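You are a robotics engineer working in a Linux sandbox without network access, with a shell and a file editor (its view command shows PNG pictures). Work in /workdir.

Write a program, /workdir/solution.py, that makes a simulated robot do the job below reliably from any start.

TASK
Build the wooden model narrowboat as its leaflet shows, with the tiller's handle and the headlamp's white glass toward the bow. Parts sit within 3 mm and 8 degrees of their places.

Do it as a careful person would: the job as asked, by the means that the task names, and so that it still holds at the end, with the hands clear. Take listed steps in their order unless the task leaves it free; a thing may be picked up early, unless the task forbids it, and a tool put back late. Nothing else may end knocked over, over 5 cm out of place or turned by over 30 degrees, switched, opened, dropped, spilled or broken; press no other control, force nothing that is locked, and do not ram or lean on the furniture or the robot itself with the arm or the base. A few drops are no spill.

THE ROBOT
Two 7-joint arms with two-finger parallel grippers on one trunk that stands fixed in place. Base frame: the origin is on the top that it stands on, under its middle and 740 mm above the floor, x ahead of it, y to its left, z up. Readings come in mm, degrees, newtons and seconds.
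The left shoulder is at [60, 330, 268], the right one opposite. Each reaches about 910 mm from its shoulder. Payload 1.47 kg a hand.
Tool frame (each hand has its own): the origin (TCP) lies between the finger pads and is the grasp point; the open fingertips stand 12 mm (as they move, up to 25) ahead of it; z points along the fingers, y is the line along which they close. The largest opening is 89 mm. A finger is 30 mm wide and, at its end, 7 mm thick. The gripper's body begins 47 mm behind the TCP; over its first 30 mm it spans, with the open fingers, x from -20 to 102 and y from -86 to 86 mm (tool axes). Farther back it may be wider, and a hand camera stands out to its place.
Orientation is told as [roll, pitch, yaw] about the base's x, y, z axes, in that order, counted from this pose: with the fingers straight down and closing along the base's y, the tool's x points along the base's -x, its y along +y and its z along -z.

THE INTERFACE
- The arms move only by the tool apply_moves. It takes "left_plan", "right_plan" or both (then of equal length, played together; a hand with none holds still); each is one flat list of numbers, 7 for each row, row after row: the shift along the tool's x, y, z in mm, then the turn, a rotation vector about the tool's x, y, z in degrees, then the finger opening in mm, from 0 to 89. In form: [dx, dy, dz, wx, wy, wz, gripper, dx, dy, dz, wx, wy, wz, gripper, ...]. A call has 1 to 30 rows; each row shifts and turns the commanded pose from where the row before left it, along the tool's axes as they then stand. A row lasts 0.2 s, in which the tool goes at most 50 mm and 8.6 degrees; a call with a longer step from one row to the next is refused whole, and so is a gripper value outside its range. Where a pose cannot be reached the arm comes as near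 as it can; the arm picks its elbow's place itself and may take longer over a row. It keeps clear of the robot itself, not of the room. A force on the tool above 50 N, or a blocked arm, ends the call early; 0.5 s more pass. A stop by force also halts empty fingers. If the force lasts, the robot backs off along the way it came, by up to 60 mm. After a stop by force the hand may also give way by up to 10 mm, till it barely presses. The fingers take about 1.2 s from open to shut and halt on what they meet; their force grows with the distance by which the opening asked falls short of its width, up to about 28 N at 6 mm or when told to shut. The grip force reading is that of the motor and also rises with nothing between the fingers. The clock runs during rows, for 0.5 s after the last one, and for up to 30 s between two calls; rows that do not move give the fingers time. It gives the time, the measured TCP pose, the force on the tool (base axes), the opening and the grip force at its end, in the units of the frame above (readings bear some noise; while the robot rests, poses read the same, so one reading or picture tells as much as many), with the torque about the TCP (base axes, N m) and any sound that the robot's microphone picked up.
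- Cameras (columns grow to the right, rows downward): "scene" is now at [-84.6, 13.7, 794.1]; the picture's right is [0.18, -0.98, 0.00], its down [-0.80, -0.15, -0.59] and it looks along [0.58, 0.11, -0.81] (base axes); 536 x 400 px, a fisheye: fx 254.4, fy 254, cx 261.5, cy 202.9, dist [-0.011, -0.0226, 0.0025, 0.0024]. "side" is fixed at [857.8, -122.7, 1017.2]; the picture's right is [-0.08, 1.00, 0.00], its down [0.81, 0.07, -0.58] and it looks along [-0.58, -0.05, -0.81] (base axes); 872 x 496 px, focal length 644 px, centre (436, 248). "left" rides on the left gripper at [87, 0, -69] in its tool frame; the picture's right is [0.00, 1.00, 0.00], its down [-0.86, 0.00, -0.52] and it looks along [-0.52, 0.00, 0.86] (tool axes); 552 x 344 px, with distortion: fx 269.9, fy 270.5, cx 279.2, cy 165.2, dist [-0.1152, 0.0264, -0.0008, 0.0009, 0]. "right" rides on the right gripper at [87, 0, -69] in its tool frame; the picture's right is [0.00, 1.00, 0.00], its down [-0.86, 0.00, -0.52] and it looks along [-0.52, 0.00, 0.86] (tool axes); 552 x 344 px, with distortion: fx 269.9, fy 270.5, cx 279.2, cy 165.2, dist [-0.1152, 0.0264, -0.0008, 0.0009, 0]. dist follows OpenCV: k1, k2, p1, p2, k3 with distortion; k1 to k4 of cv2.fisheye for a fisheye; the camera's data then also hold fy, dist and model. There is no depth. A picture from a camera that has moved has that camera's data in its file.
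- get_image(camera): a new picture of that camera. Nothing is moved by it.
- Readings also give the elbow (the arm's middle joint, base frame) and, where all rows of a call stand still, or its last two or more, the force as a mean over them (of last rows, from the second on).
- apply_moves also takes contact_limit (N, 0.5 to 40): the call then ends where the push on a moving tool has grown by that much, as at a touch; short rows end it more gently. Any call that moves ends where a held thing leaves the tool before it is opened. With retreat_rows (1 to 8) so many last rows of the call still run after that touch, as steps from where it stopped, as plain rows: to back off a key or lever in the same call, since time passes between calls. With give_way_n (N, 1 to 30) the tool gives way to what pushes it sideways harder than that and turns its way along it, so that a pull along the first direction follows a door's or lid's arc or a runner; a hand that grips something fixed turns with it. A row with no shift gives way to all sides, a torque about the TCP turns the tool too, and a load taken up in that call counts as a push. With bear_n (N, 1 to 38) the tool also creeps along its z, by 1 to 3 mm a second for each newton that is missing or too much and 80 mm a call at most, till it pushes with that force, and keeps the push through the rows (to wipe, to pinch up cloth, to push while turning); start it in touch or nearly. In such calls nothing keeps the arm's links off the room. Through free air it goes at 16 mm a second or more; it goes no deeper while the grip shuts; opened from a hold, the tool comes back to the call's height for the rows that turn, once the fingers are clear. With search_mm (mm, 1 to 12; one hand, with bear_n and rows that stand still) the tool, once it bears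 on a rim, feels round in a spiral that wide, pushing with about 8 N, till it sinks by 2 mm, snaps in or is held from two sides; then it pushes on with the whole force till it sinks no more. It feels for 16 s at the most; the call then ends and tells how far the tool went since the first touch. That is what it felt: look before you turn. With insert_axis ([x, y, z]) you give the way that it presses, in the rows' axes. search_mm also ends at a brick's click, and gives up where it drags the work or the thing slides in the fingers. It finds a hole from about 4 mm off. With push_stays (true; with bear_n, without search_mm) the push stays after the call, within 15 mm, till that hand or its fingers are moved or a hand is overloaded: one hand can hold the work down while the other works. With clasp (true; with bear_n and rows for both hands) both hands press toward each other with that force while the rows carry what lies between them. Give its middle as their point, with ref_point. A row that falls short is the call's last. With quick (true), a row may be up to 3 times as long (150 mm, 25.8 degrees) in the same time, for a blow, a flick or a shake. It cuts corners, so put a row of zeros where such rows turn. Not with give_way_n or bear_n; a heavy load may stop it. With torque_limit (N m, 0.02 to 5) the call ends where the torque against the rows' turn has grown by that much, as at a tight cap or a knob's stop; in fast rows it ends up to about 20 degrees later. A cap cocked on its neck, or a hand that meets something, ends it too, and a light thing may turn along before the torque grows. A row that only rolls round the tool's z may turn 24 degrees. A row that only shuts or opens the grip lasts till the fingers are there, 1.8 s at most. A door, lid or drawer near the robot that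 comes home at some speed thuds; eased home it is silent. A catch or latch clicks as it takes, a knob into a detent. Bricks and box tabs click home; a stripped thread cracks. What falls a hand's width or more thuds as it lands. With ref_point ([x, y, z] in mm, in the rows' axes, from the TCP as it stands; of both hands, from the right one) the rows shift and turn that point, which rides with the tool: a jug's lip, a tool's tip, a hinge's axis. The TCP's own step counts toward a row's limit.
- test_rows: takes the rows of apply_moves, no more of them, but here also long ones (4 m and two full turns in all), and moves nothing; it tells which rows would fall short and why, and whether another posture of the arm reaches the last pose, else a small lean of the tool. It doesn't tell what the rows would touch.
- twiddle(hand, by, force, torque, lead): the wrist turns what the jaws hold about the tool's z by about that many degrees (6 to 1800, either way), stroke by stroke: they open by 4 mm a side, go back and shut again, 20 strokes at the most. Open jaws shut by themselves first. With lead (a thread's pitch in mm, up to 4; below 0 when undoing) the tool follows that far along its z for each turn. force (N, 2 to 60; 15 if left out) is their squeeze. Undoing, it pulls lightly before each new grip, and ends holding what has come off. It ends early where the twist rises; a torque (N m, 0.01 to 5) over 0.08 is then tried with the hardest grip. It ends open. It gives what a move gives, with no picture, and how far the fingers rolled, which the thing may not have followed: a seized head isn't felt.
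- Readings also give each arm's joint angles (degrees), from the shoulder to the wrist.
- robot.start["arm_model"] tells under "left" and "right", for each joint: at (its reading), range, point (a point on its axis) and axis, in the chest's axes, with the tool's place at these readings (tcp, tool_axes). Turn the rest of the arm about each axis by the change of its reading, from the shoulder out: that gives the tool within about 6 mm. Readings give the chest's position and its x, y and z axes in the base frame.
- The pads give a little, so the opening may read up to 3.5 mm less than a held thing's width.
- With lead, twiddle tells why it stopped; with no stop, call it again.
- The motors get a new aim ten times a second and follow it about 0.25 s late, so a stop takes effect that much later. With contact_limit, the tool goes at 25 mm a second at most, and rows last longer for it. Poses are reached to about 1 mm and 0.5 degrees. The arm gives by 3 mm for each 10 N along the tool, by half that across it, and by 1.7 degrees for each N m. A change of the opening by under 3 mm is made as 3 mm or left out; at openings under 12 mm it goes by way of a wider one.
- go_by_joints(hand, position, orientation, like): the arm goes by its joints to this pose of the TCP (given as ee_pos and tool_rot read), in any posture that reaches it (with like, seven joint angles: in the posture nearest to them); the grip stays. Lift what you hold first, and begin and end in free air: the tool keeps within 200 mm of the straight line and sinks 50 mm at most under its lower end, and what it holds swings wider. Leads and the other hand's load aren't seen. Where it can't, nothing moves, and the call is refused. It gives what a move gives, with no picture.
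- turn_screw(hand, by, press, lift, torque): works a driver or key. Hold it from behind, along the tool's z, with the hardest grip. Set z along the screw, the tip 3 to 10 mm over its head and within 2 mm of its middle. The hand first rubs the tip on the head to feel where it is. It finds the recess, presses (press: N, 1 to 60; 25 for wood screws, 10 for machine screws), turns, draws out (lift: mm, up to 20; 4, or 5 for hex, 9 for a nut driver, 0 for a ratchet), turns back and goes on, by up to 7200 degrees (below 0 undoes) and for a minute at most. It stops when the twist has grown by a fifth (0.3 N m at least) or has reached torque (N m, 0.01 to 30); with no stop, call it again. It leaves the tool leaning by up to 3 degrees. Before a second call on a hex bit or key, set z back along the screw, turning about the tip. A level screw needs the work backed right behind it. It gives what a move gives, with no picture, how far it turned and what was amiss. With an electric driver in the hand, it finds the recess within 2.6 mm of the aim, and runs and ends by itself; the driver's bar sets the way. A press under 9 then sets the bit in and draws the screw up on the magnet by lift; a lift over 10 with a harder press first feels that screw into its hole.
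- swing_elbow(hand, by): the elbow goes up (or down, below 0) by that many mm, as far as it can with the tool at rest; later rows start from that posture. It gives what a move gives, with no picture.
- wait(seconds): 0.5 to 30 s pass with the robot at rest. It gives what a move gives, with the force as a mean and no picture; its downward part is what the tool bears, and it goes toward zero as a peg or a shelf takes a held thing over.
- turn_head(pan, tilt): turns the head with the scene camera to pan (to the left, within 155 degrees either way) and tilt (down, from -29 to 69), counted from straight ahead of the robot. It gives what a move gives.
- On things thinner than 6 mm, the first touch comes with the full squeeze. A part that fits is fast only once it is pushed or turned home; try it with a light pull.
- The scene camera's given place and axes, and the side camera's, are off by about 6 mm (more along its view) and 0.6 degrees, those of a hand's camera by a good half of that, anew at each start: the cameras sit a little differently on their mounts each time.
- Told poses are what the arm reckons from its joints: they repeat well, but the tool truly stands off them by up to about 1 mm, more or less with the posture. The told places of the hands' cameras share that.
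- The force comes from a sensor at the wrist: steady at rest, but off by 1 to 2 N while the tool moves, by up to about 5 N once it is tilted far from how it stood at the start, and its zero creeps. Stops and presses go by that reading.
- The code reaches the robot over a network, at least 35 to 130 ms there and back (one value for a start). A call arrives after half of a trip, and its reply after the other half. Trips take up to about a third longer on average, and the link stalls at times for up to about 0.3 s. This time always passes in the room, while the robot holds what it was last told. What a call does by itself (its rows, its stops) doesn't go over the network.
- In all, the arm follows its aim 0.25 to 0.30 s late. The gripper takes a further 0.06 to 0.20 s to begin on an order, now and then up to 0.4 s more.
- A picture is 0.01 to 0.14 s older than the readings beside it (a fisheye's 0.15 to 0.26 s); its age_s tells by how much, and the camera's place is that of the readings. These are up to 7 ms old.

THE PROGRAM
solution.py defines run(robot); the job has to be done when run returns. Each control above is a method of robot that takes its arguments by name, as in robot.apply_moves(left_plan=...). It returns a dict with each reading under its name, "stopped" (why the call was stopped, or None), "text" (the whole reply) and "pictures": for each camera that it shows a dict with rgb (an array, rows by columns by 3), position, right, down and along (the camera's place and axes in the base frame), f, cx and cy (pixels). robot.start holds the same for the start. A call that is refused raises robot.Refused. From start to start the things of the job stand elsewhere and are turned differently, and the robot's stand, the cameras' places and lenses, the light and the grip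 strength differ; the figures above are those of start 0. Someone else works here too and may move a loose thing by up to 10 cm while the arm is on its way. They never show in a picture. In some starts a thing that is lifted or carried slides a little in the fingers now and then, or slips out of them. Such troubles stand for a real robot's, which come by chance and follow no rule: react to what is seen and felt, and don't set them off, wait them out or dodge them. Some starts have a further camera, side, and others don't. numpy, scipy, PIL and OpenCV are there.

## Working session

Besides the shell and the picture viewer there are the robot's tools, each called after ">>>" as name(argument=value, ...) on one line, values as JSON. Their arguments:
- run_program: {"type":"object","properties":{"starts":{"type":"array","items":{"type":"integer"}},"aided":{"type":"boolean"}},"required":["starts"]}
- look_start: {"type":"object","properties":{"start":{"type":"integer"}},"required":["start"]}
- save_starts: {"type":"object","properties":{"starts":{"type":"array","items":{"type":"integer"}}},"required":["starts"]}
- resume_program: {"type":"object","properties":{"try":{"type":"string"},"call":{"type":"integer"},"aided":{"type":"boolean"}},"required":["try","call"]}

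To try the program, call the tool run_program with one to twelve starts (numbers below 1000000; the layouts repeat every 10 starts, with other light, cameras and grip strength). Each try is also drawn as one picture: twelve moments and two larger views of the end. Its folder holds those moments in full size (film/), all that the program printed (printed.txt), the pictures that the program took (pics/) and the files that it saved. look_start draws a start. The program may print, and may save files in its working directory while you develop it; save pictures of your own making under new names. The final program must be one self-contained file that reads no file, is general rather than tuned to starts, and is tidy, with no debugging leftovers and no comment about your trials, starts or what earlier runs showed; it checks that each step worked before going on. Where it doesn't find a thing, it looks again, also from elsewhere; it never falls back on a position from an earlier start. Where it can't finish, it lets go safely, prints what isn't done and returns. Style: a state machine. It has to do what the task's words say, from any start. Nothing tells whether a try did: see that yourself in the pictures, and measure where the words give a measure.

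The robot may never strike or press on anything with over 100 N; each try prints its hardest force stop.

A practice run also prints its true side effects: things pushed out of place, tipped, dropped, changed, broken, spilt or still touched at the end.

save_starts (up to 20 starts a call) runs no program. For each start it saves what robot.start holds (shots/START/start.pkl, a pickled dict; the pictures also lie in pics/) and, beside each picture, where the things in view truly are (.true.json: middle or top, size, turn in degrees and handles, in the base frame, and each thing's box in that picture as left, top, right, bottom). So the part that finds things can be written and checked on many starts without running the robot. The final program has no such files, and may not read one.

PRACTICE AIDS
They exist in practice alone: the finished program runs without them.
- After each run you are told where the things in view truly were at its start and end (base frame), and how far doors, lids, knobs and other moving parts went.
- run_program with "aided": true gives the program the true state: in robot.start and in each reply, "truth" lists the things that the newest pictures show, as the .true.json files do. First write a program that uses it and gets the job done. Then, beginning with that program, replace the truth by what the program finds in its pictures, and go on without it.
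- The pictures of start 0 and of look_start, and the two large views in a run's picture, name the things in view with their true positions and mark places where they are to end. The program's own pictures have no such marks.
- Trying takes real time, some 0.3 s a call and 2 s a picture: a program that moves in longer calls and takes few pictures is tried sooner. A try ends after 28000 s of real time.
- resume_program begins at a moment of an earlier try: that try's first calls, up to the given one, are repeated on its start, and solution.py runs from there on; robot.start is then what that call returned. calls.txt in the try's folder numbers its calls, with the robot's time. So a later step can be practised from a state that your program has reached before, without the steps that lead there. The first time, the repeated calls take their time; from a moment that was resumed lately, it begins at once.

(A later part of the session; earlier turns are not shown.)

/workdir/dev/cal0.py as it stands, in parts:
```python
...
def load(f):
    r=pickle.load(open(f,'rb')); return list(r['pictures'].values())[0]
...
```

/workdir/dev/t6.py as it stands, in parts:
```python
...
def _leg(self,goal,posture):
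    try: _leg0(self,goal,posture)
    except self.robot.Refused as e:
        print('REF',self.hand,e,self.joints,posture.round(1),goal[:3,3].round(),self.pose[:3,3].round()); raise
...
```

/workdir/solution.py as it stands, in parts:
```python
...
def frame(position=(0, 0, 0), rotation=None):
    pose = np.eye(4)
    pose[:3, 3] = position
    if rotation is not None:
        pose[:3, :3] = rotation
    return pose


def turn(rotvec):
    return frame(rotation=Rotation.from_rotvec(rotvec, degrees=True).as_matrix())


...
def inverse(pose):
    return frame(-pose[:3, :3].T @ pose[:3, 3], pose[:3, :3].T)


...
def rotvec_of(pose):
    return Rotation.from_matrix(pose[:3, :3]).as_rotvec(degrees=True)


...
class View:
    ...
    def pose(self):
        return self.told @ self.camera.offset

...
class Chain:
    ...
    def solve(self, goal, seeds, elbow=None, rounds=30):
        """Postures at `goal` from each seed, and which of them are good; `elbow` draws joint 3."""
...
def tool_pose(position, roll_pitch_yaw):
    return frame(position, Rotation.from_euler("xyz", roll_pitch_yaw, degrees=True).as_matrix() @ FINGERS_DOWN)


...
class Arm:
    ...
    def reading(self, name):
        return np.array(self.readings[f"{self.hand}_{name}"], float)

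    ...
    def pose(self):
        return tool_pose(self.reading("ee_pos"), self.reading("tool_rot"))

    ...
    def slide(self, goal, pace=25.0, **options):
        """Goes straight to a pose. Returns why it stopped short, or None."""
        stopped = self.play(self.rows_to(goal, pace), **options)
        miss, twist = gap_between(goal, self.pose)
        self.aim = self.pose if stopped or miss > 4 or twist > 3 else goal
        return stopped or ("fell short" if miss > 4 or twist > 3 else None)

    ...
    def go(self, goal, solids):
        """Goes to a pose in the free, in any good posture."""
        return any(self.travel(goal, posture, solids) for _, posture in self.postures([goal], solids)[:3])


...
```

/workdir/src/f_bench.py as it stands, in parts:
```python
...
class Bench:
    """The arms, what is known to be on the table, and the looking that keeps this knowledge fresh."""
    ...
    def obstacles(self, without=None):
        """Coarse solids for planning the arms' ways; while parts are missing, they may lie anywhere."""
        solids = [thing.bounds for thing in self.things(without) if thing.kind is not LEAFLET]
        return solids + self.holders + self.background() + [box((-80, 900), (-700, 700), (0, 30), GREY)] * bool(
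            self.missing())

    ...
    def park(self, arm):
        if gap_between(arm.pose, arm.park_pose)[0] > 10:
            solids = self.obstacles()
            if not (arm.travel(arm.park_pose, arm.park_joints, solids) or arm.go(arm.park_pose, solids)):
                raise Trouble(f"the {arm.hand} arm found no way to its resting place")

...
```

>>> run_program(starts=[20,21,23,25,26,28], aided=true)

```text
start 20: the program crashed; ended at 103 s after 64 calls; force stops 0; side effects: none; picture: runs/009_start20/film.png
truly, at the start (base frame, mm): model hull middle [210.0, -70.0, 26.0], turned -77.0 degrees; red cabin middle [381.0, 282.0, 21.0], turned 128.0 degrees; blue cabin middle [366.0, 375.0, 17.0], turned -8.0 degrees; green cabin middle [193.0, 228.0, 21.0], turned 97.0 degrees; cabin roof middle [368.0, -77.0, 21.0], turned -82.0 degrees; model chimney middle [424.0, -538.0, 7.0], turned 30.0 degrees; model water can middle [137.0, -500.0, 10.0], turned 63.0 degrees; mushroom vent middle [375.0, -241.0, 12.0], turned -156.0 degrees; mushroom vent middle [515.0, -353.0, 12.0], turned 147.0 degrees; model life ring middle [177.0, -457.0, 5.0], turned 163.0 degrees; model tiller middle [381.0, -346.0, 6.0], turned 152.0 degrees; bow board middle [257.0, -500.0, 32.0], turned -91.0 degrees; model headlamp middle [171.0, -315.0, 18.0], turned -96.0 degrees; model boat leaflet middle [535.0, -63.0, 133.0], turned -91.0 degrees; roof rest middle [368.0, -77.0, 6.0], turned -82.0 degrees
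truly, at the end (base frame, mm): model hull middle [210.0, -70.0, 26.0], turned -77.0 degrees; red cabin middle [381.0, 282.0, 21.0], turned 128.0 degrees; blue cabin middle [366.0, 375.0, 17.0], turned -8.0 degrees; green cabin middle [193.0, 228.0, 21.0], turned 97.0 degrees; cabin roof middle [368.0, -77.0, 21.0], turned -82.0 degrees; model chimney middle [424.0, -538.0, 7.0], turned 30.0 degrees; model water can middle [137.0, -500.0, 10.0], turned 63.0 degrees; mushroom vent middle [375.0, -241.0, 12.0], turned -156.0 degrees; mushroom vent middle [515.0, -353.0, 12.0], turned 147.0 degrees; model life ring middle [177.0, -457.0, 5.0], turned 163.0 degrees; model tiller middle [381.0, -346.0, 6.0], turned 152.0 degrees; bow board middle [257.0, -500.0, 32.0], turned -91.0 degrees; model headlamp middle [171.0, -315.0, 18.0], turned -96.0 degrees; roof rest middle [368.0, -77.0, 6.0], turned -82.0 degrees; model boat leaflet middle [535.0, -63.0, 133.0], turned -91.0 degrees; peg board middle [294.0, -423.0, 8.0], turned -91.0 degrees
REF left it found no way there; nothing moved [ 69.4  -2.3   0.2 137.   -3.   43.9  13.8] [ 77.5  20.7   0.  109.7 -10.5  48.3 -95.6] [ 202. -198.  117.] [212. -63. 133.]
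left [-2.7  2.  -2.5] [-0.19  0.42  0.05] 27
right [1.6 2.6 1.1] [ 0.1  -0.07 -0.09] 52
Traceback (most recent call last):
  File "solution.py", line 1443, in run
    B.take_stock(V); print('missing',[k.name for k in B.missing()],B.active.readings['time'])
    ~~~~~~~~~~~~^^^
  File "solution.py", line 1421, in take_stock
    self.inspect(visited[-1])
    ~~~~~~~~~~~~^^^^^^^^^^^^^
  File "solution.py", line 1441, in ins
    n[0]+=1; tag[0]=('close',n[0],spot); k=len(out); r=ins0(spot); print(spot.round(),B.active.hand,len(out)-k,[(t.kind.name,t.centre.round(1).tolist(),round(angle_between(t.pose[:3,2],Z)),round(float(t.merit),2)) for t in r],round(time.time()-T0)); return r
                                                       ~~~~^^^^^^
  File "solution.py", line 1399, in inspect
    for view in self.circle(spot, 175, 3, first):
                ~~~~~~~~~~~^^^^^^^^^^^^^^^^^^^^^
  File "solution.py", line 1360, in circle
    standpoints += self.standpoints(arm, target, distance, range(first, first + 360, 30), elevation)
                   ~~~~~~~~~~~~~~~~^^^^^^^^^^^^^^^^^^^^^^^^^^^^^^^^^^^^^^^^^^^^^^^^^^^^^^^^^^^^^^^^^
  File "solution.py", line 1328, in standpoints
    solids, found = self.obstacles(), []
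                    ~~~~~~~~~~~~~~^^
  File "solution.py", line 1289, in obstacles
    return solids + self.holders + self.background() + [box((-80, 900), (-700, 700), (0, 30), GREY)] * bool(
                                   ~~~~~~~~~~~~~~~^^
  File "solution.py", line 1282, in background
    foot, wide = self.fixtures[LEAFLET].pose, (-214, 214)
                 ^^^^^^^^^^^^^^^^^^^^^^^^^^^
AttributeError: 'NoneType' object has no attribute 'pose'

start 21: the program ran to its end; ended at 471 s after 266 calls; force stops 0; side effects: none; picture: runs/009_start21/film.png
truly, at the start (base frame, mm): model hull middle [205.0, 80.0, 26.0], turned -90.0 degrees; red cabin middle [408.0, 454.0, 21.0], turned -66.0 degrees; blue cabin middle [282.0, 543.0, 17.0], turned -70.0 degrees; green cabin middle [229.0, 377.0, 21.0], turned -15.0 degrees; cabin roof middle [322.0, 109.0, 21.0], turned 87.0 degrees; model chimney middle [97.0, -151.0, 7.0], turned 116.0 degrees; model water can middle [322.0, -56.0, 10.0], turned -78.0 degrees; mushroom vent middle [372.0, -215.0, 12.0], turned -169.0 degrees; mushroom vent middle [58.0, -229.0, 12.0], turned -53.0 degrees; model life ring middle [330.0, -410.0, 5.0], turned 158.0 degrees; model tiller middle [367.0, -281.0, 6.0], turned 168.0 degrees; bow board middle [207.0, -379.0, 32.0], turned -92.0 degrees; model headlamp middle [110.0, -41.0, 18.0], turned 164.0 degrees; model boat leaflet middle [489.0, 127.0, 133.0], turned -92.0 degrees; black relay middle [570.0, -220.0, 26.0], turned 0.0 degrees; grey relay middle [570.0, -310.0, 26.0], turned 0.0 degrees
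truly, at the end (base frame, mm): model hull middle [205.0, 80.0, 26.0], turned -90.0 degrees; red cabin middle [408.0, 454.0, 21.0], turned -66.0 degrees; blue cabin middle [282.0, 543.0, 17.0], turned -70.0 degrees; green cabin middle [229.0, 377.0, 21.0], turned -15.0 degrees; cabin roof middle [322.0, 109.0, 21.0], turned 87.0 degrees; model chimney middle [97.0, -151.0, 7.0], turned 116.0 degrees; model water can middle [322.0, -56.0, 10.0], turned -78.0 degrees; mushroom vent middle [372.0, -215.0, 12.0], turned -169.0 degrees; mushroom vent middle [58.0, -229.0, 12.0], turned -53.0 degrees; model life ring middle [330.0, -410.0, 5.0], turned 158.0 degrees; model tiller middle [367.0, -281.0, 6.0], turned 168.0 degrees; bow board middle [207.0, -379.0, 32.0], turned -92.0 degrees; model headlamp middle [110.0, -41.0, 18.0], turned 164.0 degrees; peg board middle [245.0, -302.0, 8.0], turned -92.0 degrees; roof rest middle [331.0, 66.0, 6.0], turned -90.0 degrees
, 5.4], 8, 0.63)] 153
[ 373. -217.   12.] right 3 [('vent', [372.4, -215.3, 11.3], 1, 0.93)] 167
[ 377. -277.   12.] right 3 [('tiller', [366.6, -281.3, 5.8], 89, 0.74)] 179
[102. -44.  12.] right 2 [('headlamp', [108.8, -40.4, 17.7], 1, 0.94)] 193
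REF left it found no way there; nothing moved [72.9 59.7 -0.2 51.7 11.8 66.5 98.1] [ 7.46e+01  4.98e+01 -1.00e-01  7.06e+01  9.90e+00  5.23e+01  1.29e+02] [ 222. -352.   78.] [ 233. -363.   78.]
REF left it found no way there; nothing moved [ 62.7  25.6  -7.4  71.4  -0.8  88.6 -67.5] [ 74.9  45.9  -0.5  70.2  17.6  51.7 -54.9] [ 209. -374.  135.] [ 383. -146.  293.]
[ 206. -379.   12.] left 2 [('bow board', [206.0, -379.0, 31.0], 1, 0.55)] 215
[ 541. -311.   12.] right 3 [] 237
REF left it found no way there; nothing moved [  52.9   -7.8   -8.3  139.5    8.4   60.8 -112.2] [ 8.800e+01  1.450e+01  1.000e-01  1.243e+02  3.700e+00  4.290e+01
 -1.247e+02] [  69. -147.   84.] [283.  70. 139.]
REF left it found no way there; nothing moved [  52.2  -12.5   -7.9  135.2    7.4   69.5 -110.4] [ 87.9  15.5   0.  124.    2.6  38.  -34.1] [  74. -167.   84.] [283.  70. 190.]
REF left it found no way there; nothing moved [  52.2  -12.5   -7.9  135.2    7.4   69.5 -110.4] [ 86.8  15.2   0.  124.1  -4.   39.1  59.9] [  94. -162.   84.] [283.  70. 190.]
REF left it found no way there; nothing moved [ 60.5  -0.5   5.1 115.2   2.4  72.5  21. ] [ 86.9  14.2   0.3 124.4  -2.5  43.9 148.9] [  89. -142.   84.] [233. -73. 234.]
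REF left it found no way there; nothing moved [ 60.5  -0.5   5.1 115.2   2.4  72.5  21. ] [ 87.1  15.5   0.  124.   -2.2  37.9  28.9] [  89. -167.   84.] [233. -73. 234.]
REF right it found no way there; nothing moved [  15.   -36.8   47.2  156.4 -150.9  -53.8 -111.9] [  15.6  -42.5   40.9  150.1 -154.4  -66.1 -112.2] [  94. -162.  194.] [  94. -162.  134.]
REF right it found no way there; nothing moved [  15.   -36.8   47.2  156.4 -150.9  -53.8 -111.9] [  16.4  -41.6   41.3  151.3 -154.1  -64.  -111.7] [  93. -162.  184.] [  94. -162.  134.]
REF right it found no way there; nothing moved [  15.   -36.8   47.2  156.4 -150.9  -53.8 -111.9] [   5.4  -32.1   59.2  160.6 -143.9  -45.   -87.7] [  89. -167.   84.] [  94. -162.  134.]
REF right it found no way there; nothing moved [  15.   -36.8   47.2  156.4 -150.9  -53.8 -111.9] [  16.4  -41.6   41.3  151.3 -154.1  -64.  -111.7] [  93. -162.  184.] [  94. -162.  134.]
[  81. -154.   12.] right 1 [('chimney', [97.1, -150.9, 6.6], 90, 0.74)] 258
missing ['vent'] 470.0

start 23: the program crashed; ended at 91 s after 63 calls; force stops 0; side effects: none; picture: runs/009_start23/film.png
truly, at the start (base frame, mm): model hull middle [245.0, 16.0, 26.0], turned -90.0 degrees; red cabin middle [104.0, 174.0, 21.0], turned -101.0 degrees; blue cabin middle [394.0, 355.0, 17.0], turned 5.0 degrees; green cabin middle [518.0, 343.0, 21.0], turned -83.0 degrees; cabin roof middle [357.0, 16.0, 21.0], turned -85.0 degrees; model chimney middle [126.0, 91.0, 7.0], turned -35.0 degrees; model water can middle [459.0, -222.0, 10.0], turned -149.0 degrees; mushroom vent middle [421.0, -265.0, 12.0], turned -6.0 degrees; mushroom vent middle [388.0, -147.0, 12.0], turned 55.0 degrees; model life ring middle [182.0, -284.0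, 5.0], turned -169.0 degrees; model tiller middle [348.0, -187.0, 6.0], turned -154.0 degrees; bow board middle [255.0, -403.0, 32.0], turned -90.0 degrees; model headlamp middle [83.0, -133.0, 18.0], turned 80.0 degrees; model boat leaflet middle [526.0, 38.0, 133.0], turned -92.0 degrees; peg board middle [290.0, -325.0, 8.0], turned -90.0 degrees; roof rest middle [357.0, 16.0, 6.0], turned -85.0 degrees
truly, at the end (base frame, mm): model hull middle [245.0, 16.0, 26.0], turned -90.0 degrees; red cabin middle [104.0, 174.0, 21.0], turned -101.0 degrees; blue cabin middle [394.0, 355.0, 17.0], turned 5.0 degrees; green cabin middle [518.0, 343.0, 21.0], turned -83.0 degrees; cabin roof middle [357.0, 16.0, 21.0], turned -85.0 degrees; model chimney middle [126.0, 91.0, 7.0], turned -35.0 degrees; model water can middle [459.0, -222.0, 10.0], turned -149.0 degrees; mushroom vent middle [421.0, -265.0, 12.0], turned -6.0 degrees; mushroom vent middle [388.0, -147.0, 12.0], turned 55.0 degrees; model life ring middle [182.0, -284.0, 5.0], turned -169.0 degrees; model tiller middle [348.0, -187.0, 6.0], turned -154.0 degrees; bow board middle [255.0, -403.0, 32.0], turned -90.0 degrees; model headlamp middle [83.0, -133.0, 18.0], turned 80.0 degrees; roof rest middle [357.0, 16.0, 6.0], turned -85.0 degrees; model boat leaflet middle [526.0, 38.0, 133.0], turned -92.0 degrees; peg board middle [290.0, -325.0, 8.0], turned -90.0 degrees
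REF left it found no way there; nothing moved [ 39.5 -46.   -0.3 143.5   2.5  81.5 104. ] [ 74.6   2.6   1.2 100.3  -8.1  78.7 -77.5] [ 210. -134.  311.] [252. 160. 296.]
left [-2.7 -1.  -1.8] [-0.34 -0.11 -0.28] 21
right [ 2.1  1.5 -3.2] [-0.02 -0.38 -0.03] 50
Traceback (most recent call last):
  File "solution.py", line 1443, in run
    B.take_stock(V); print('missing',[k.name for k in B.missing()],B.active.readings['time'])
    ~~~~~~~~~~~~^^^
  File "solution.py", line 1421, in take_stock
    self.inspect(visited[-1])
    ~~~~~~~~~~~~^^^^^^^^^^^^^
  File "solution.py", line 1441, in ins
    n[0]+=1; tag[0]=('close',n[0],spot); k=len(out); r=ins0(spot); print(spot.round(),B.active.hand,len(out)-k,[(t.kind.name,t.centre.round(1).tolist(),round(angle_between(t.pose[:3,2],Z)),round(float(t.merit),2)) for t in r],round(time.time()-T0)); return r
                                                       ~~~~^^^^^^
  File "solution.py", line 1399, in inspect
    for view in self.circle(spot, 175, 3, first):
                ~~~~~~~~~~~^^^^^^^^^^^^^^^^^^^^^
  File "solution.py", line 1360, in circle
    standpoints += self.standpoints(arm, target, distance, range(first, first + 360, 30), elevation)
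                   ~~~~~~~~~~~~~~~~^^^^^^^^^^^^^^^^^^^^^^^^^^^^^^^^^^^^^^^^^^^^^^^^^^^^^^^^^^^^^^^^^
  File "solution.py", line 1328, in standpoints
    solids, found = self.obstacles(), []
                    ~~~~~~~~~~~~~~^^
  File "solution.py", line 1289, in obstacles
    return solids + self.holders + self.background() + [box((-80, 900), (-700, 700), (0, 30), GREY)] * bool(
                                   ~~~~~~~~~~~~~~~^^
  File "solution.py", line 1282, in background
    foot, wide = self.fixtures[LEAFLET].pose, (-214, 214)
                 ^^^^^^^^^^^^^^^^^^^^^^^^^^^
AttributeError: 'NoneType' object has no attribute 'pose'

start 25: the program crashed; ended at 85 s after 61 calls; force stops 0; side effects: none; picture: runs/009_start25/film.png
truly, at the start (base frame, mm): model hull middle [245.0, 113.0, 26.0], turned -93.0 degrees; red cabin middle [405.0, 516.0, 21.0], turned 45.0 degrees; blue cabin middle [354.0, 367.0, 17.0], turned -3.0 degrees; green cabin middle [204.0, 464.0, 21.0], turned -147.0 degrees; cabin roof middle [379.0, 137.0, 21.0], turned -87.0 degrees; model chimney middle [438.0, -181.0, 7.0], turned -54.0 degrees; model water can middle [84.0, -128.0, 10.0], turned 81.0 degrees; mushroom vent middle [24.0, 81.0, 12.0], turned -145.0 degrees; mushroom vent middle [497.0, -288.0, 12.0], turned 9.0 degrees; model life ring middle [241.0, -182.0, 21.0], turned -177.0 degrees; model tiller middle [522.0, -153.0, 6.0], turned 47.0 degrees; bow board middle [255.0, -303.0, 32.0], turned -90.0 degrees; model headlamp middle [384.0, -52.0, 18.0], turned -93.0 degrees; model boat leaflet middle [528.0, 140.0, 133.0], turned -89.0 degrees; roof rest middle [379.0, 137.0, 6.0], turned -87.0 degrees; peg board middle [290.0, -225.0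, 8.0], turned -90.0 degrees
truly, at the end (base frame, mm): model hull middle [245.0, 113.0, 26.0], turned -93.0 degrees; red cabin middle [405.0, 516.0, 21.0], turned 45.0 degrees; blue cabin middle [354.0, 367.0, 17.0], turned -3.0 degrees; green cabin middle [204.0, 464.0, 21.0], turned -147.0 degrees; cabin roof middle [379.0, 137.0, 21.0], turned -87.0 degrees; model chimney middle [438.0, -181.0, 7.0], turned -54.0 degrees; model water can middle [84.0, -128.0, 10.0], turned 81.0 degrees; mushroom vent middle [24.0, 81.0, 12.0], turned -145.0 degrees; mushroom vent middle [497.0, -288.0, 12.0], turned 9.0 degrees; model life ring middle [241.0, -182.0, 21.0], turned -177.0 degrees; model tiller middle [522.0, -153.0, 6.0], turned 47.0 degrees; bow board middle [255.0, -303.0, 32.0], turned -90.0 degrees; model headlamp middle [384.0, -52.0, 18.0], turned -93.0 degrees; roof rest middle [379.0, 137.0, 6.0], turned -87.0 degrees; model boat leaflet middle [528.0, 140.0, 133.0], turned -89.0 degrees; peg board middle [290.0, -225.0, 8.0], turned -90.0 degrees
left [-0.7  5.  -4.8] [-0.29 -0.14  0.05] 21
right [0.8 2.  4.7] [ 0.29 -0.07 -0.18] 44
Traceback (most recent call last):
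  File "solution.py", line 1443, in run
    B.take_stock(V); print('missing',[k.name for k in B.missing()],B.active.readings['time'])
    ~~~~~~~~~~~~^^^
  File "solution.py", line 1421, in take_stock
    self.inspect(visited[-1])
    ~~~~~~~~~~~~^^^^^^^^^^^^^
  File "solution.py", line 1441, in ins
    n[0]+=1; tag[0]=('close',n[0],spot); k=len(out); r=ins0(spot); print(spot.round(),B.active.hand,len(out)-k,[(t.kind.name,t.centre.round(1).tolist(),round(angle_between(t.pose[:3,2],Z)),round(float(t.merit),2)) for t in r],round(time.time()-T0)); return r
                                                       ~~~~^^^^^^
  File "solution.py", line 1399, in inspect
    for view in self.circle(spot, 175, 3, first):
                ~~~~~~~~~~~^^^^^^^^^^^^^^^^^^^^^
  File "solution.py", line 1360, in circle
    standpoints += self.standpoints(arm, target, distance, range(first, first + 360, 30), elevation)
                   ~~~~~~~~~~~~~~~~^^^^^^^^^^^^^^^^^^^^^^^^^^^^^^^^^^^^^^^^^^^^^^^^^^^^^^^^^^^^^^^^^
  File "solution.py", line 1328, in standpoints
    solids, found = self.obstacles(), []
                    ~~~~~~~~~~~~~~^^
  File "solution.py", line 1289, in obstacles
    return solids + self.holders + self.background() + [box((-80, 900), (-700, 700), (0, 30), GREY)] * bool(
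                                   ~~~~~~~~~~~~~~~^^
  File "solution.py", line 1282, in background
    foot, wide = self.fixtures[LEAFLET].pose, (-214, 214)
                 ^^^^^^^^^^^^^^^^^^^^^^^^^^^
AttributeError: 'NoneType' object has no attribute 'pose'

start 26: the program ran to its end; ended at 265 s after 156 calls; force stops 0; side effects: none; picture: runs/009_start26/film.png
truly, at the start (base frame, mm): model hull middle [255.0, -70.0, 26.0], turned -90.0 degrees; red cabin middle [124.0, 88.0, 21.0], turned -46.0 degrees; blue cabin middle [224.0, 403.0, 17.0], turned -101.0 degrees; green cabin middle [275.0, 256.0, 21.0], turned -36.0 degrees; cabin roof middle [369.0, -33.0, 21.0], turned -92.0 degrees; model chimney middle [411.0, -426.0, 7.0], turned 66.0 degrees; model water can middle [523.0, -311.0, 10.0], turned -152.0 degrees; mushroom vent middle [477.0, -459.0, 12.0], turned -146.0 degrees; mushroom vent middle [45.0, -476.0, 12.0], turned 81.0 degrees; model life ring middle [367.0, -444.0, 15.0], turned 85.0 degrees; model tiller middle [403.0, -288.0, 6.0], turned 81.0 degrees; bow board middle [255.0, -503.0, 32.0], turned -90.0 degrees; model headlamp middle [172.0, -461.0, 18.0], turned -152.0 degrees; model boat leaflet middle [531.0, -22.0, 133.0], turned -90.0 degrees; peg board middle [290.0, -425.0, 8.0], turned -90.0 degrees; roof rest middle [369.0, -33.0, 6.0], turned -92.0 degrees
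truly, at the end (base frame, mm): model hull middle [255.0, -70.0, 26.0], turned -90.0 degrees; red cabin middle [124.0, 88.0, 21.0], turned -46.0 degrees; blue cabin middle [224.0, 403.0, 17.0], turned -101.0 degrees; green cabin middle [275.0, 256.0, 21.0], turned -36.0 degrees; cabin roof middle [369.0, -33.0, 21.0], turned -92.0 degrees; model chimney middle [411.0, -426.0, 7.0], turned 66.0 degrees; model water can middle [523.0, -311.0, 10.0], turned -152.0 degrees; mushroom vent middle [477.0, -459.0, 12.0], turned -146.0 degrees; mushroom vent middle [45.0, -476.0, 12.0], turned 81.0 degrees; model life ring middle [367.0, -444.0, 15.0], turned 85.0 degrees; model tiller middle [403.0, -288.0, 6.0], turned 81.0 degrees; bow board middle [255.0, -503.0, 32.0], turned -90.0 degrees; model headlamp middle [172.0, -461.0, 18.0], turned -152.0 degrees; peg board middle [290.0, -425.0, 8.0], turned -90.0 degrees; grey relay middle [620.0, -460.0, 26.0], turned 0.0 degrees; black relay middle [620.0, -370.0, 26.0], turned 0.0 degrees
REF left it found no way there; nothing moved [ 58.6  -6.    3.1 106.8  -1.9  79.6  16.5] [ 75.5  19.3   0.8  79.1  -8.2  83.2 -77.7] [ 227. -211.  307.] [278. -60. 330.]
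REF left it found no way there; nothing moved [ 58.6  -6.    3.1 106.8  -1.9  79.6  16.5] [ 75.2  21.    0.  109.3 -10.4  48.1 -97.9] [ 224. -195.  117.] [278. -60. 330.]
left [ 3.4  3.  -1.6] [-0.13  0.49  0.24] 20
right [-1.7  2.6 -3.6] [ 0.37 -0.69 -0.43] 47
[ 170. -474.   12.] right 3 [('headlamp', [171.0, -462.1, 18.8], 0, 0.83)] 69
REF right it found no way there; nothing moved [-142.7  -22.9   34.   163.9 -157.2  -40.1   20.6] [-141.4  -32.3   29.9  160.5 -158.3  -53.    20.1] [  55. -470.  134.] [  55. -469.   84.]
[  43. -477.   12.] right 3 [('vent', [45.3, -476.1, 11.5], 1, 0.88)] 85
[ 521. -309.   12.] right 3 [('water can', [522.4, -310.6, 10.6], 90, 0.7)] 106
[ 415. -300.   12.] right 3 [('tiller', [402.3, -287.4, 5.9], 90, 0.77)] 124
[ 401. -415.   12.] right 3 [('chimney', [409.9, -425.8, 7.2], 89, 0.72)] 138
[ 367. -444.   12.] right 3 [('life ring', [366.2, -443.8, 15.4], 47, 0.79)] 151
missing ['vent', 'bow board'] 264.6

start 28: the program ran to its end; ended at 432 s after 254 calls; force stops 0; side effects: none; picture: runs/009_start28/film.png
truly, at the start (base frame, mm): model hull middle [269.0, 189.0, 26.0], turned -89.0 degrees; red cabin middle [63.0, 129.0, 21.0], turned -58.0 degrees; blue cabin middle [343.0, 479.0, 17.0], turned 27.0 degrees; green cabin middle [136.0, 507.0, 21.0], turned 78.0 degrees; cabin roof middle [372.0, 137.0, 21.0], turned -89.0 degrees; model chimney middle [546.0, -305.0, 7.0], turned -52.0 degrees; model water can middle [488.0, -176.0, 10.0], turned 137.0 degrees; mushroom vent middle [406.0, -153.0, 12.0], turned 50.0 degrees; mushroom vent middle [161.0, -283.0, 12.0], turned 82.0 degrees; model life ring middle [184.0, -230.0, 5.0], turned -154.0 degrees; model tiller middle [227.0, -44.0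, 6.0], turned -113.0 degrees; bow board middle [257.0, -287.0, 32.0], turned -92.0 degrees; model headlamp middle [88.0, -234.0, 18.0], turned 120.0 degrees; peg board middle [294.0, -210.0, 8.0], turned -92.0 degrees; model boat leaflet middle [541.0, 151.0, 133.0], turned -91.0 degrees; roof rest middle [372.0, 137.0, 6.0], turned -89.0 degrees
truly, at the end (base frame, mm): model hull middle [269.0, 189.0, 26.0], turned -89.0 degrees; red cabin middle [63.0, 129.0, 21.0], turned -58.0 degrees; blue cabin middle [343.0, 479.0, 17.0], turned 27.0 degrees; green cabin middle [136.0, 507.0, 21.0], turned 78.0 degrees; cabin roof middle [372.0, 137.0, 21.0], turned -89.0 degrees; model chimney middle [546.0, -305.0, 7.0], turned -52.0 degrees; model water can middle [488.0, -176.0, 10.0], turned 137.0 degrees; mushroom vent middle [406.0, -153.0, 12.0], turned 50.0 degrees; mushroom vent middle [161.0, -283.0, 12.0], turned 82.0 degrees; model life ring middle [184.0, -230.0, 5.0], turned -154.0 degrees; model tiller middle [227.0, -44.0, 6.0], turned -113.0 degrees; bow board middle [257.0, -287.0, 32.0], turned -92.0 degrees; model headlamp middle [88.0, -234.0, 18.0], turned 120.0 degrees; grey relay middle [620.0, -260.0, 26.0], turned 0.0 degrees; large green fuse middle [674.0, -315.0, 23.0], turned -90.0 degrees; large red fuse middle [674.0, -275.0, 23.0], turned -90.0 degrees
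84.] [434.  19. 315.]
REF left it found no way there; nothing moved [ 51.1  15.   11.5 102.6 -10.8  64.7   8.4] [ 76.9  28.4   0.  102.9  -2.7  50.9 138.7] [ 193. -215.   84.] [ 337. -128.  202.]
REF left it found no way there; nothing moved [ 51.1  15.   11.5 102.6 -10.8  64.7   8.4] [ 7.740e+01  2.950e+01  1.000e-01  1.024e+02  9.000e-01  4.520e+01
 -1.320e+01] [ 186. -242.   84.] [ 337. -128.  202.]
REF left it found no way there; nothing moved [ 51.1  15.   11.5 102.6 -10.8  64.7   8.4] [ 7.740e+01  2.820e+01  1.000e-01  1.030e+02  1.100e+00  5.170e+01
 -1.633e+02] [ 178. -215.   84.] [ 337. -128.  202.]
[ 186. -227.   12.] right 3 [('life ring', [183.2, -230.8, 7.6], 20, 0.46)] 131
[ 259. -280.   12.] left 3 [('bow board', [257.5, -287.0, 31.3], 1, 0.56)] 147
REF left it found no way there; nothing moved [ 56.7  10.6  -9.8  80.9 -19.8 117.7 -90.6] [  75.4   51.1   -0.    63.9   13.7   79.  -138.9] [ 165. -285.   85.] [390.  96. 381.]
REF left it found no way there; nothing moved [ 56.7  10.6  -9.8  80.9 -19.8 117.7 -90.6] [74.4 41.7  0.  82.1 12.3 59.8 67.9] [ 192. -282.   78.] [390.  96. 381.]
REF left it found no way there; nothing moved [ 69.3  23.9  -5.9  84.7 -10.8  87.1  25.3] [ 80.5  37.2  -0.   88.4  -2.3  56.8 141.7] [ 168. -269.   84.] [ 332. -120.  228.]
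REF left it found no way there; nothing moved [ 69.3  23.9  -5.9  84.7 -10.8  87.1  25.3] [75.8 49.6  0.  67.6  8.3 70.8 42.5] [ 188. -298.   78.] [ 332. -120.  228.]
REF left it found no way there; nothing moved [ 69.3  23.9  -5.9  84.7 -10.8  87.1  25.3] [ 80.3  37.5   0.   88.2  -3.4  55.4 112.3] [ 173. -275.   84.] [ 332. -120.  228.]
REF right it found no way there; nothing moved [-44.5 -52.3  23.3 152.6  23.5  84.  -92.1] [-24.2 -73.1  54.1 178.1  49.4  84.4 -21.8] [ 192. -282.   78.] [ 288. -358.  233.]
REF right it found no way there; nothing moved [ -11.4   -8.5    9.   156.5 -104.7  -33.   -17.2] [  -2.2   -6.     0.   159.1 -167.5  -44.6   17.5] [ 165. -285.   85.] [ 368. -154.  144.]
REF right it found no way there; nothing moved [-94.2 -41.7 -19.7  92.2 -70.4 -80.7  44.7] [-48.  -42.7 -20.7 115.  -18.2 -58.6  80. ] [  53. -505.  937.] [ 162. -360.  883.]
[ 160. -282.   12.] right 2 [('vent', [161.1, -282.9, 11.3], 3, 0.84)] 183
[ 407. -153.   12.] right 3 [('vent', [406.1, -153.3, 11.3], 1, 0.88)] 197
[227. -33.  12.] right 3 [('tiller', [227.5, -45.1, 6.1], 91, 0.71)] 211
[ 540. -305.   12.] right 3 [('chimney', [546.2, -305.2, 7.0], 89, 0.72)] 226
missing ['water can'] 432.3
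```

```bash
cd /workdir
python3 -c "
import pickle; s=pickle.load(open('shots/3/start.pkl','rb'))
for h in('left','right'): print(s['arm_model'][h]['range'])"
cat > dev/t7.py <<'E'

def run(robot):
    B=Bench(robot); L,R=B.arms
    for a in B.arms:
        p=a.pose; a.slide(frame((min(p[0,3],360),p[1,3],max(p[2,3],330)),p[:3,:3]))
    B.park(R)
    def test(a,g):
        d=inverse(a.aim)@g; r=robot.test_rows(**{a.hand+'_plan':[float(x) for x in [*d[:3,3],*rotvec_of(d),89]]}); return r['text'][:260]
    def jump(a,g,q):
        try: a._leg(g,np.array(q,float)); return 'ok'
        except robot.Refused as e: return str(e)[:40]
    P=lambda x,y,z,yaw=-90,t=0: turn(Z*0)@frame((x,y,z))@turn(Z*yaw)@tool_pose((0,0,0),(0,t,0))
    print(L.go(P(260,-130,200),B.obstacles()),L.joints)
    for g in((200,-200,150),(150,-200,150),(100,-150,150)):
        print(g,test(L,P(*g)))
    for g in((200,-200,150),(150,-190,150),(110,-160,150),(260,-130,200)):
        print(g,L.slide(P(*g)),L.pose[:3,3],L.joints,L.reading('elbow'))
    for g,e in(((200,-200,150),0),((200,-200,150),25),((200,-200,150),50),((150,-190,150),50),((110,-160,150),60)):
        q,ok=L.chain.solve(P(*g),L.joints,np.array([e*1.])); print(g,q[0].round(),ok,jump(L,P(*g),q[0]),L.joints)
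E
cat src/*.py dev/t7.py > solution.py
```

```text
[[-175.0, 175.0], [-116.0, 118.0], [-175.0, 175.0], [-3.0, 181.0], [-175.0, 175.0], [-95.0, 178.0], [-175.0, 175.0]]
[[-175.0, 175.0], [-116.0, 118.0], [-175.0, 175.0], [-3.0, 181.0], [-175.0, 175.0], [-95.0, 178.0], [-175.0, 175.0]]
```

>>> run_program(starts=[24])

```text
start 24: the program ran to its end; ended at 33 s after 21 calls; force stops 0; side effects: none; picture: runs/010_start24/film.png
truly, at the start (base frame, mm): model hull middle [256.0, 29.0, 26.0], turned -90.0 degrees; red cabin middle [481.0, 340.0, 21.0], turned 77.0 degrees; blue cabin middle [283.0, 466.0, 17.0], turned 102.0 degrees; green cabin middle [253.0, 339.0, 21.0], turned 158.0 degrees; cabin roof middle [389.0, 68.0, 21.0], turned -86.0 degrees; model chimney middle [99.0, -64.0, 7.0], turned 63.0 degrees; model water can middle [408.0, -383.0, 10.0], turned -41.0 degrees; mushroom vent middle [135.0, -9.0, 12.0], turned -157.0 degrees; mushroom vent middle [387.0, -144.0, 12.0], turned 20.0 degrees; model life ring middle [310.0, -328.0, 5.0], turned 50.0 degrees; model tiller middle [460.0, -235.0, 6.0], turned 176.0 degrees; bow board middle [162.0, -416.0, 32.0], turned -104.0 degrees; model headlamp middle [382.0, -215.0, 18.0], turned -153.0 degrees; model boat leaflet middle [547.0, 44.0, 133.0], turned -90.0 degrees; roof rest middle [389.0, 68.0, 6.0], turned -86.0 degrees; peg board middle [214.0, -348.0, 8.0], turned -104.0 degrees
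truly, at the end (base frame, mm): model hull middle [256.0, 29.0, 26.0], turned -90.0 degrees; red cabin middle [481.0, 340.0, 21.0], turned 77.0 degrees; blue cabin middle [283.0, 466.0, 17.0], turned 102.0 degrees; green cabin middle [253.0, 339.0, 21.0], turned 158.0 degrees; cabin roof middle [389.0, 68.0, 21.0], turned -86.0 degrees; model chimney middle [99.0, -64.0, 7.0], turned 63.0 degrees; model water can middle [408.0, -383.0, 10.0], turned -41.0 degrees; mushroom vent middle [135.0, -9.0, 12.0], turned -157.0 degrees; mushroom vent middle [387.0, -144.0, 12.0], turned 20.0 degrees; model life ring middle [310.0, -328.0, 5.0], turned 50.0 degrees; model tiller middle [460.0, -235.0, 6.0], turned 176.0 degrees; model headlamp middle [382.0, -215.0, 18.0], turned -153.0 degrees; peg board middle [214.0, -348.0, 8.0], turned -104.0 degrees; roof rest middle [389.0, 68.0, 6.0], turned -86.0 degrees; model boat leaflet middle [547.0, 44.0, 133.0], turned -90.0 degrees; black relay middle [620.0, -270.0, 26.0], turned 0.0 degrees
True [ 63.4   7.8   3.2 112.3  -0.3  60.1 156.6]
(200, -200, 150) every row is in reach
(150, -200, 150) left hand would fall short: row 1 (row 1: the arm would meet the other arm; short by 39.0 mm and 0.0 degrees; no clear posture reaches the last pose from here; it does with the tool turned by [0.0, 30.0, 0.0] degrees about the base axes)
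(100, -150, 150) left hand would fall short: row 1 (row 1: the arm would meet the other arm; short by 15.0 mm and 0.0 degrees; no clear posture reaches the last pose from here; it does with the tool turned by [0.0, 15.0, 0.0] degrees about the base axes)
(200, -200, 150) None [ 200.  -200.6  150. ] [ 69.4  19.5   6.5 105.1  -2.5  55.6 166.8] [106.  190.1 526.9]
(150, -190, 150) fell short [ 192.8 -198.6  149.8] [ 69.8  18.9   6.7 106.1  -2.5  55.3 167.4] [103.7 193.1 528.1]
(110, -160, 150) fell short [ 192.9 -198.7  149.8] [ 69.8  18.9   6.7 106.   -2.5  55.3 167.4] [103.7 193.1 528.1]
(260, -130, 200) None [ 259.5 -129.2  199.3] [ 62.9   7.4   3.8 112.8  -0.4  59.8 157. ] [ 98.  249.1 552. ]
(200, -200, 150) [ 75.  19.   0. 105.  -0.  55. 165.] [ True] ok [ 75.7  19.4  -0.6 105.    0.2  55.7 165. ]
(200, -200, 150) [ 53.  21.  25. 105. -11.  56. 172.] [ True] ok [ 53.4  21.   24.5 105.1 -10.4  56.2 172.3]
(200, -200, 150) [  32.   28.   50.  104.  -25.   59. -178.] [False] ok [  27.6   31.    56.   103.9  -29.1   61.  -175.5]
(150, -190, 150) [  35.   23.   50.  110.  -21.   57. -175.] [False] it found no way there; nothing moved [  27.6   31.    56.   103.9  -29.1   61.  -175.5]
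(110, -160, 150) [  28.   18.   60.  118.  -19.   54. -172.] [ True] it found no way there; nothing moved [  27.6   31.    56.   103.9  -29.1   61.  -175.5]
```

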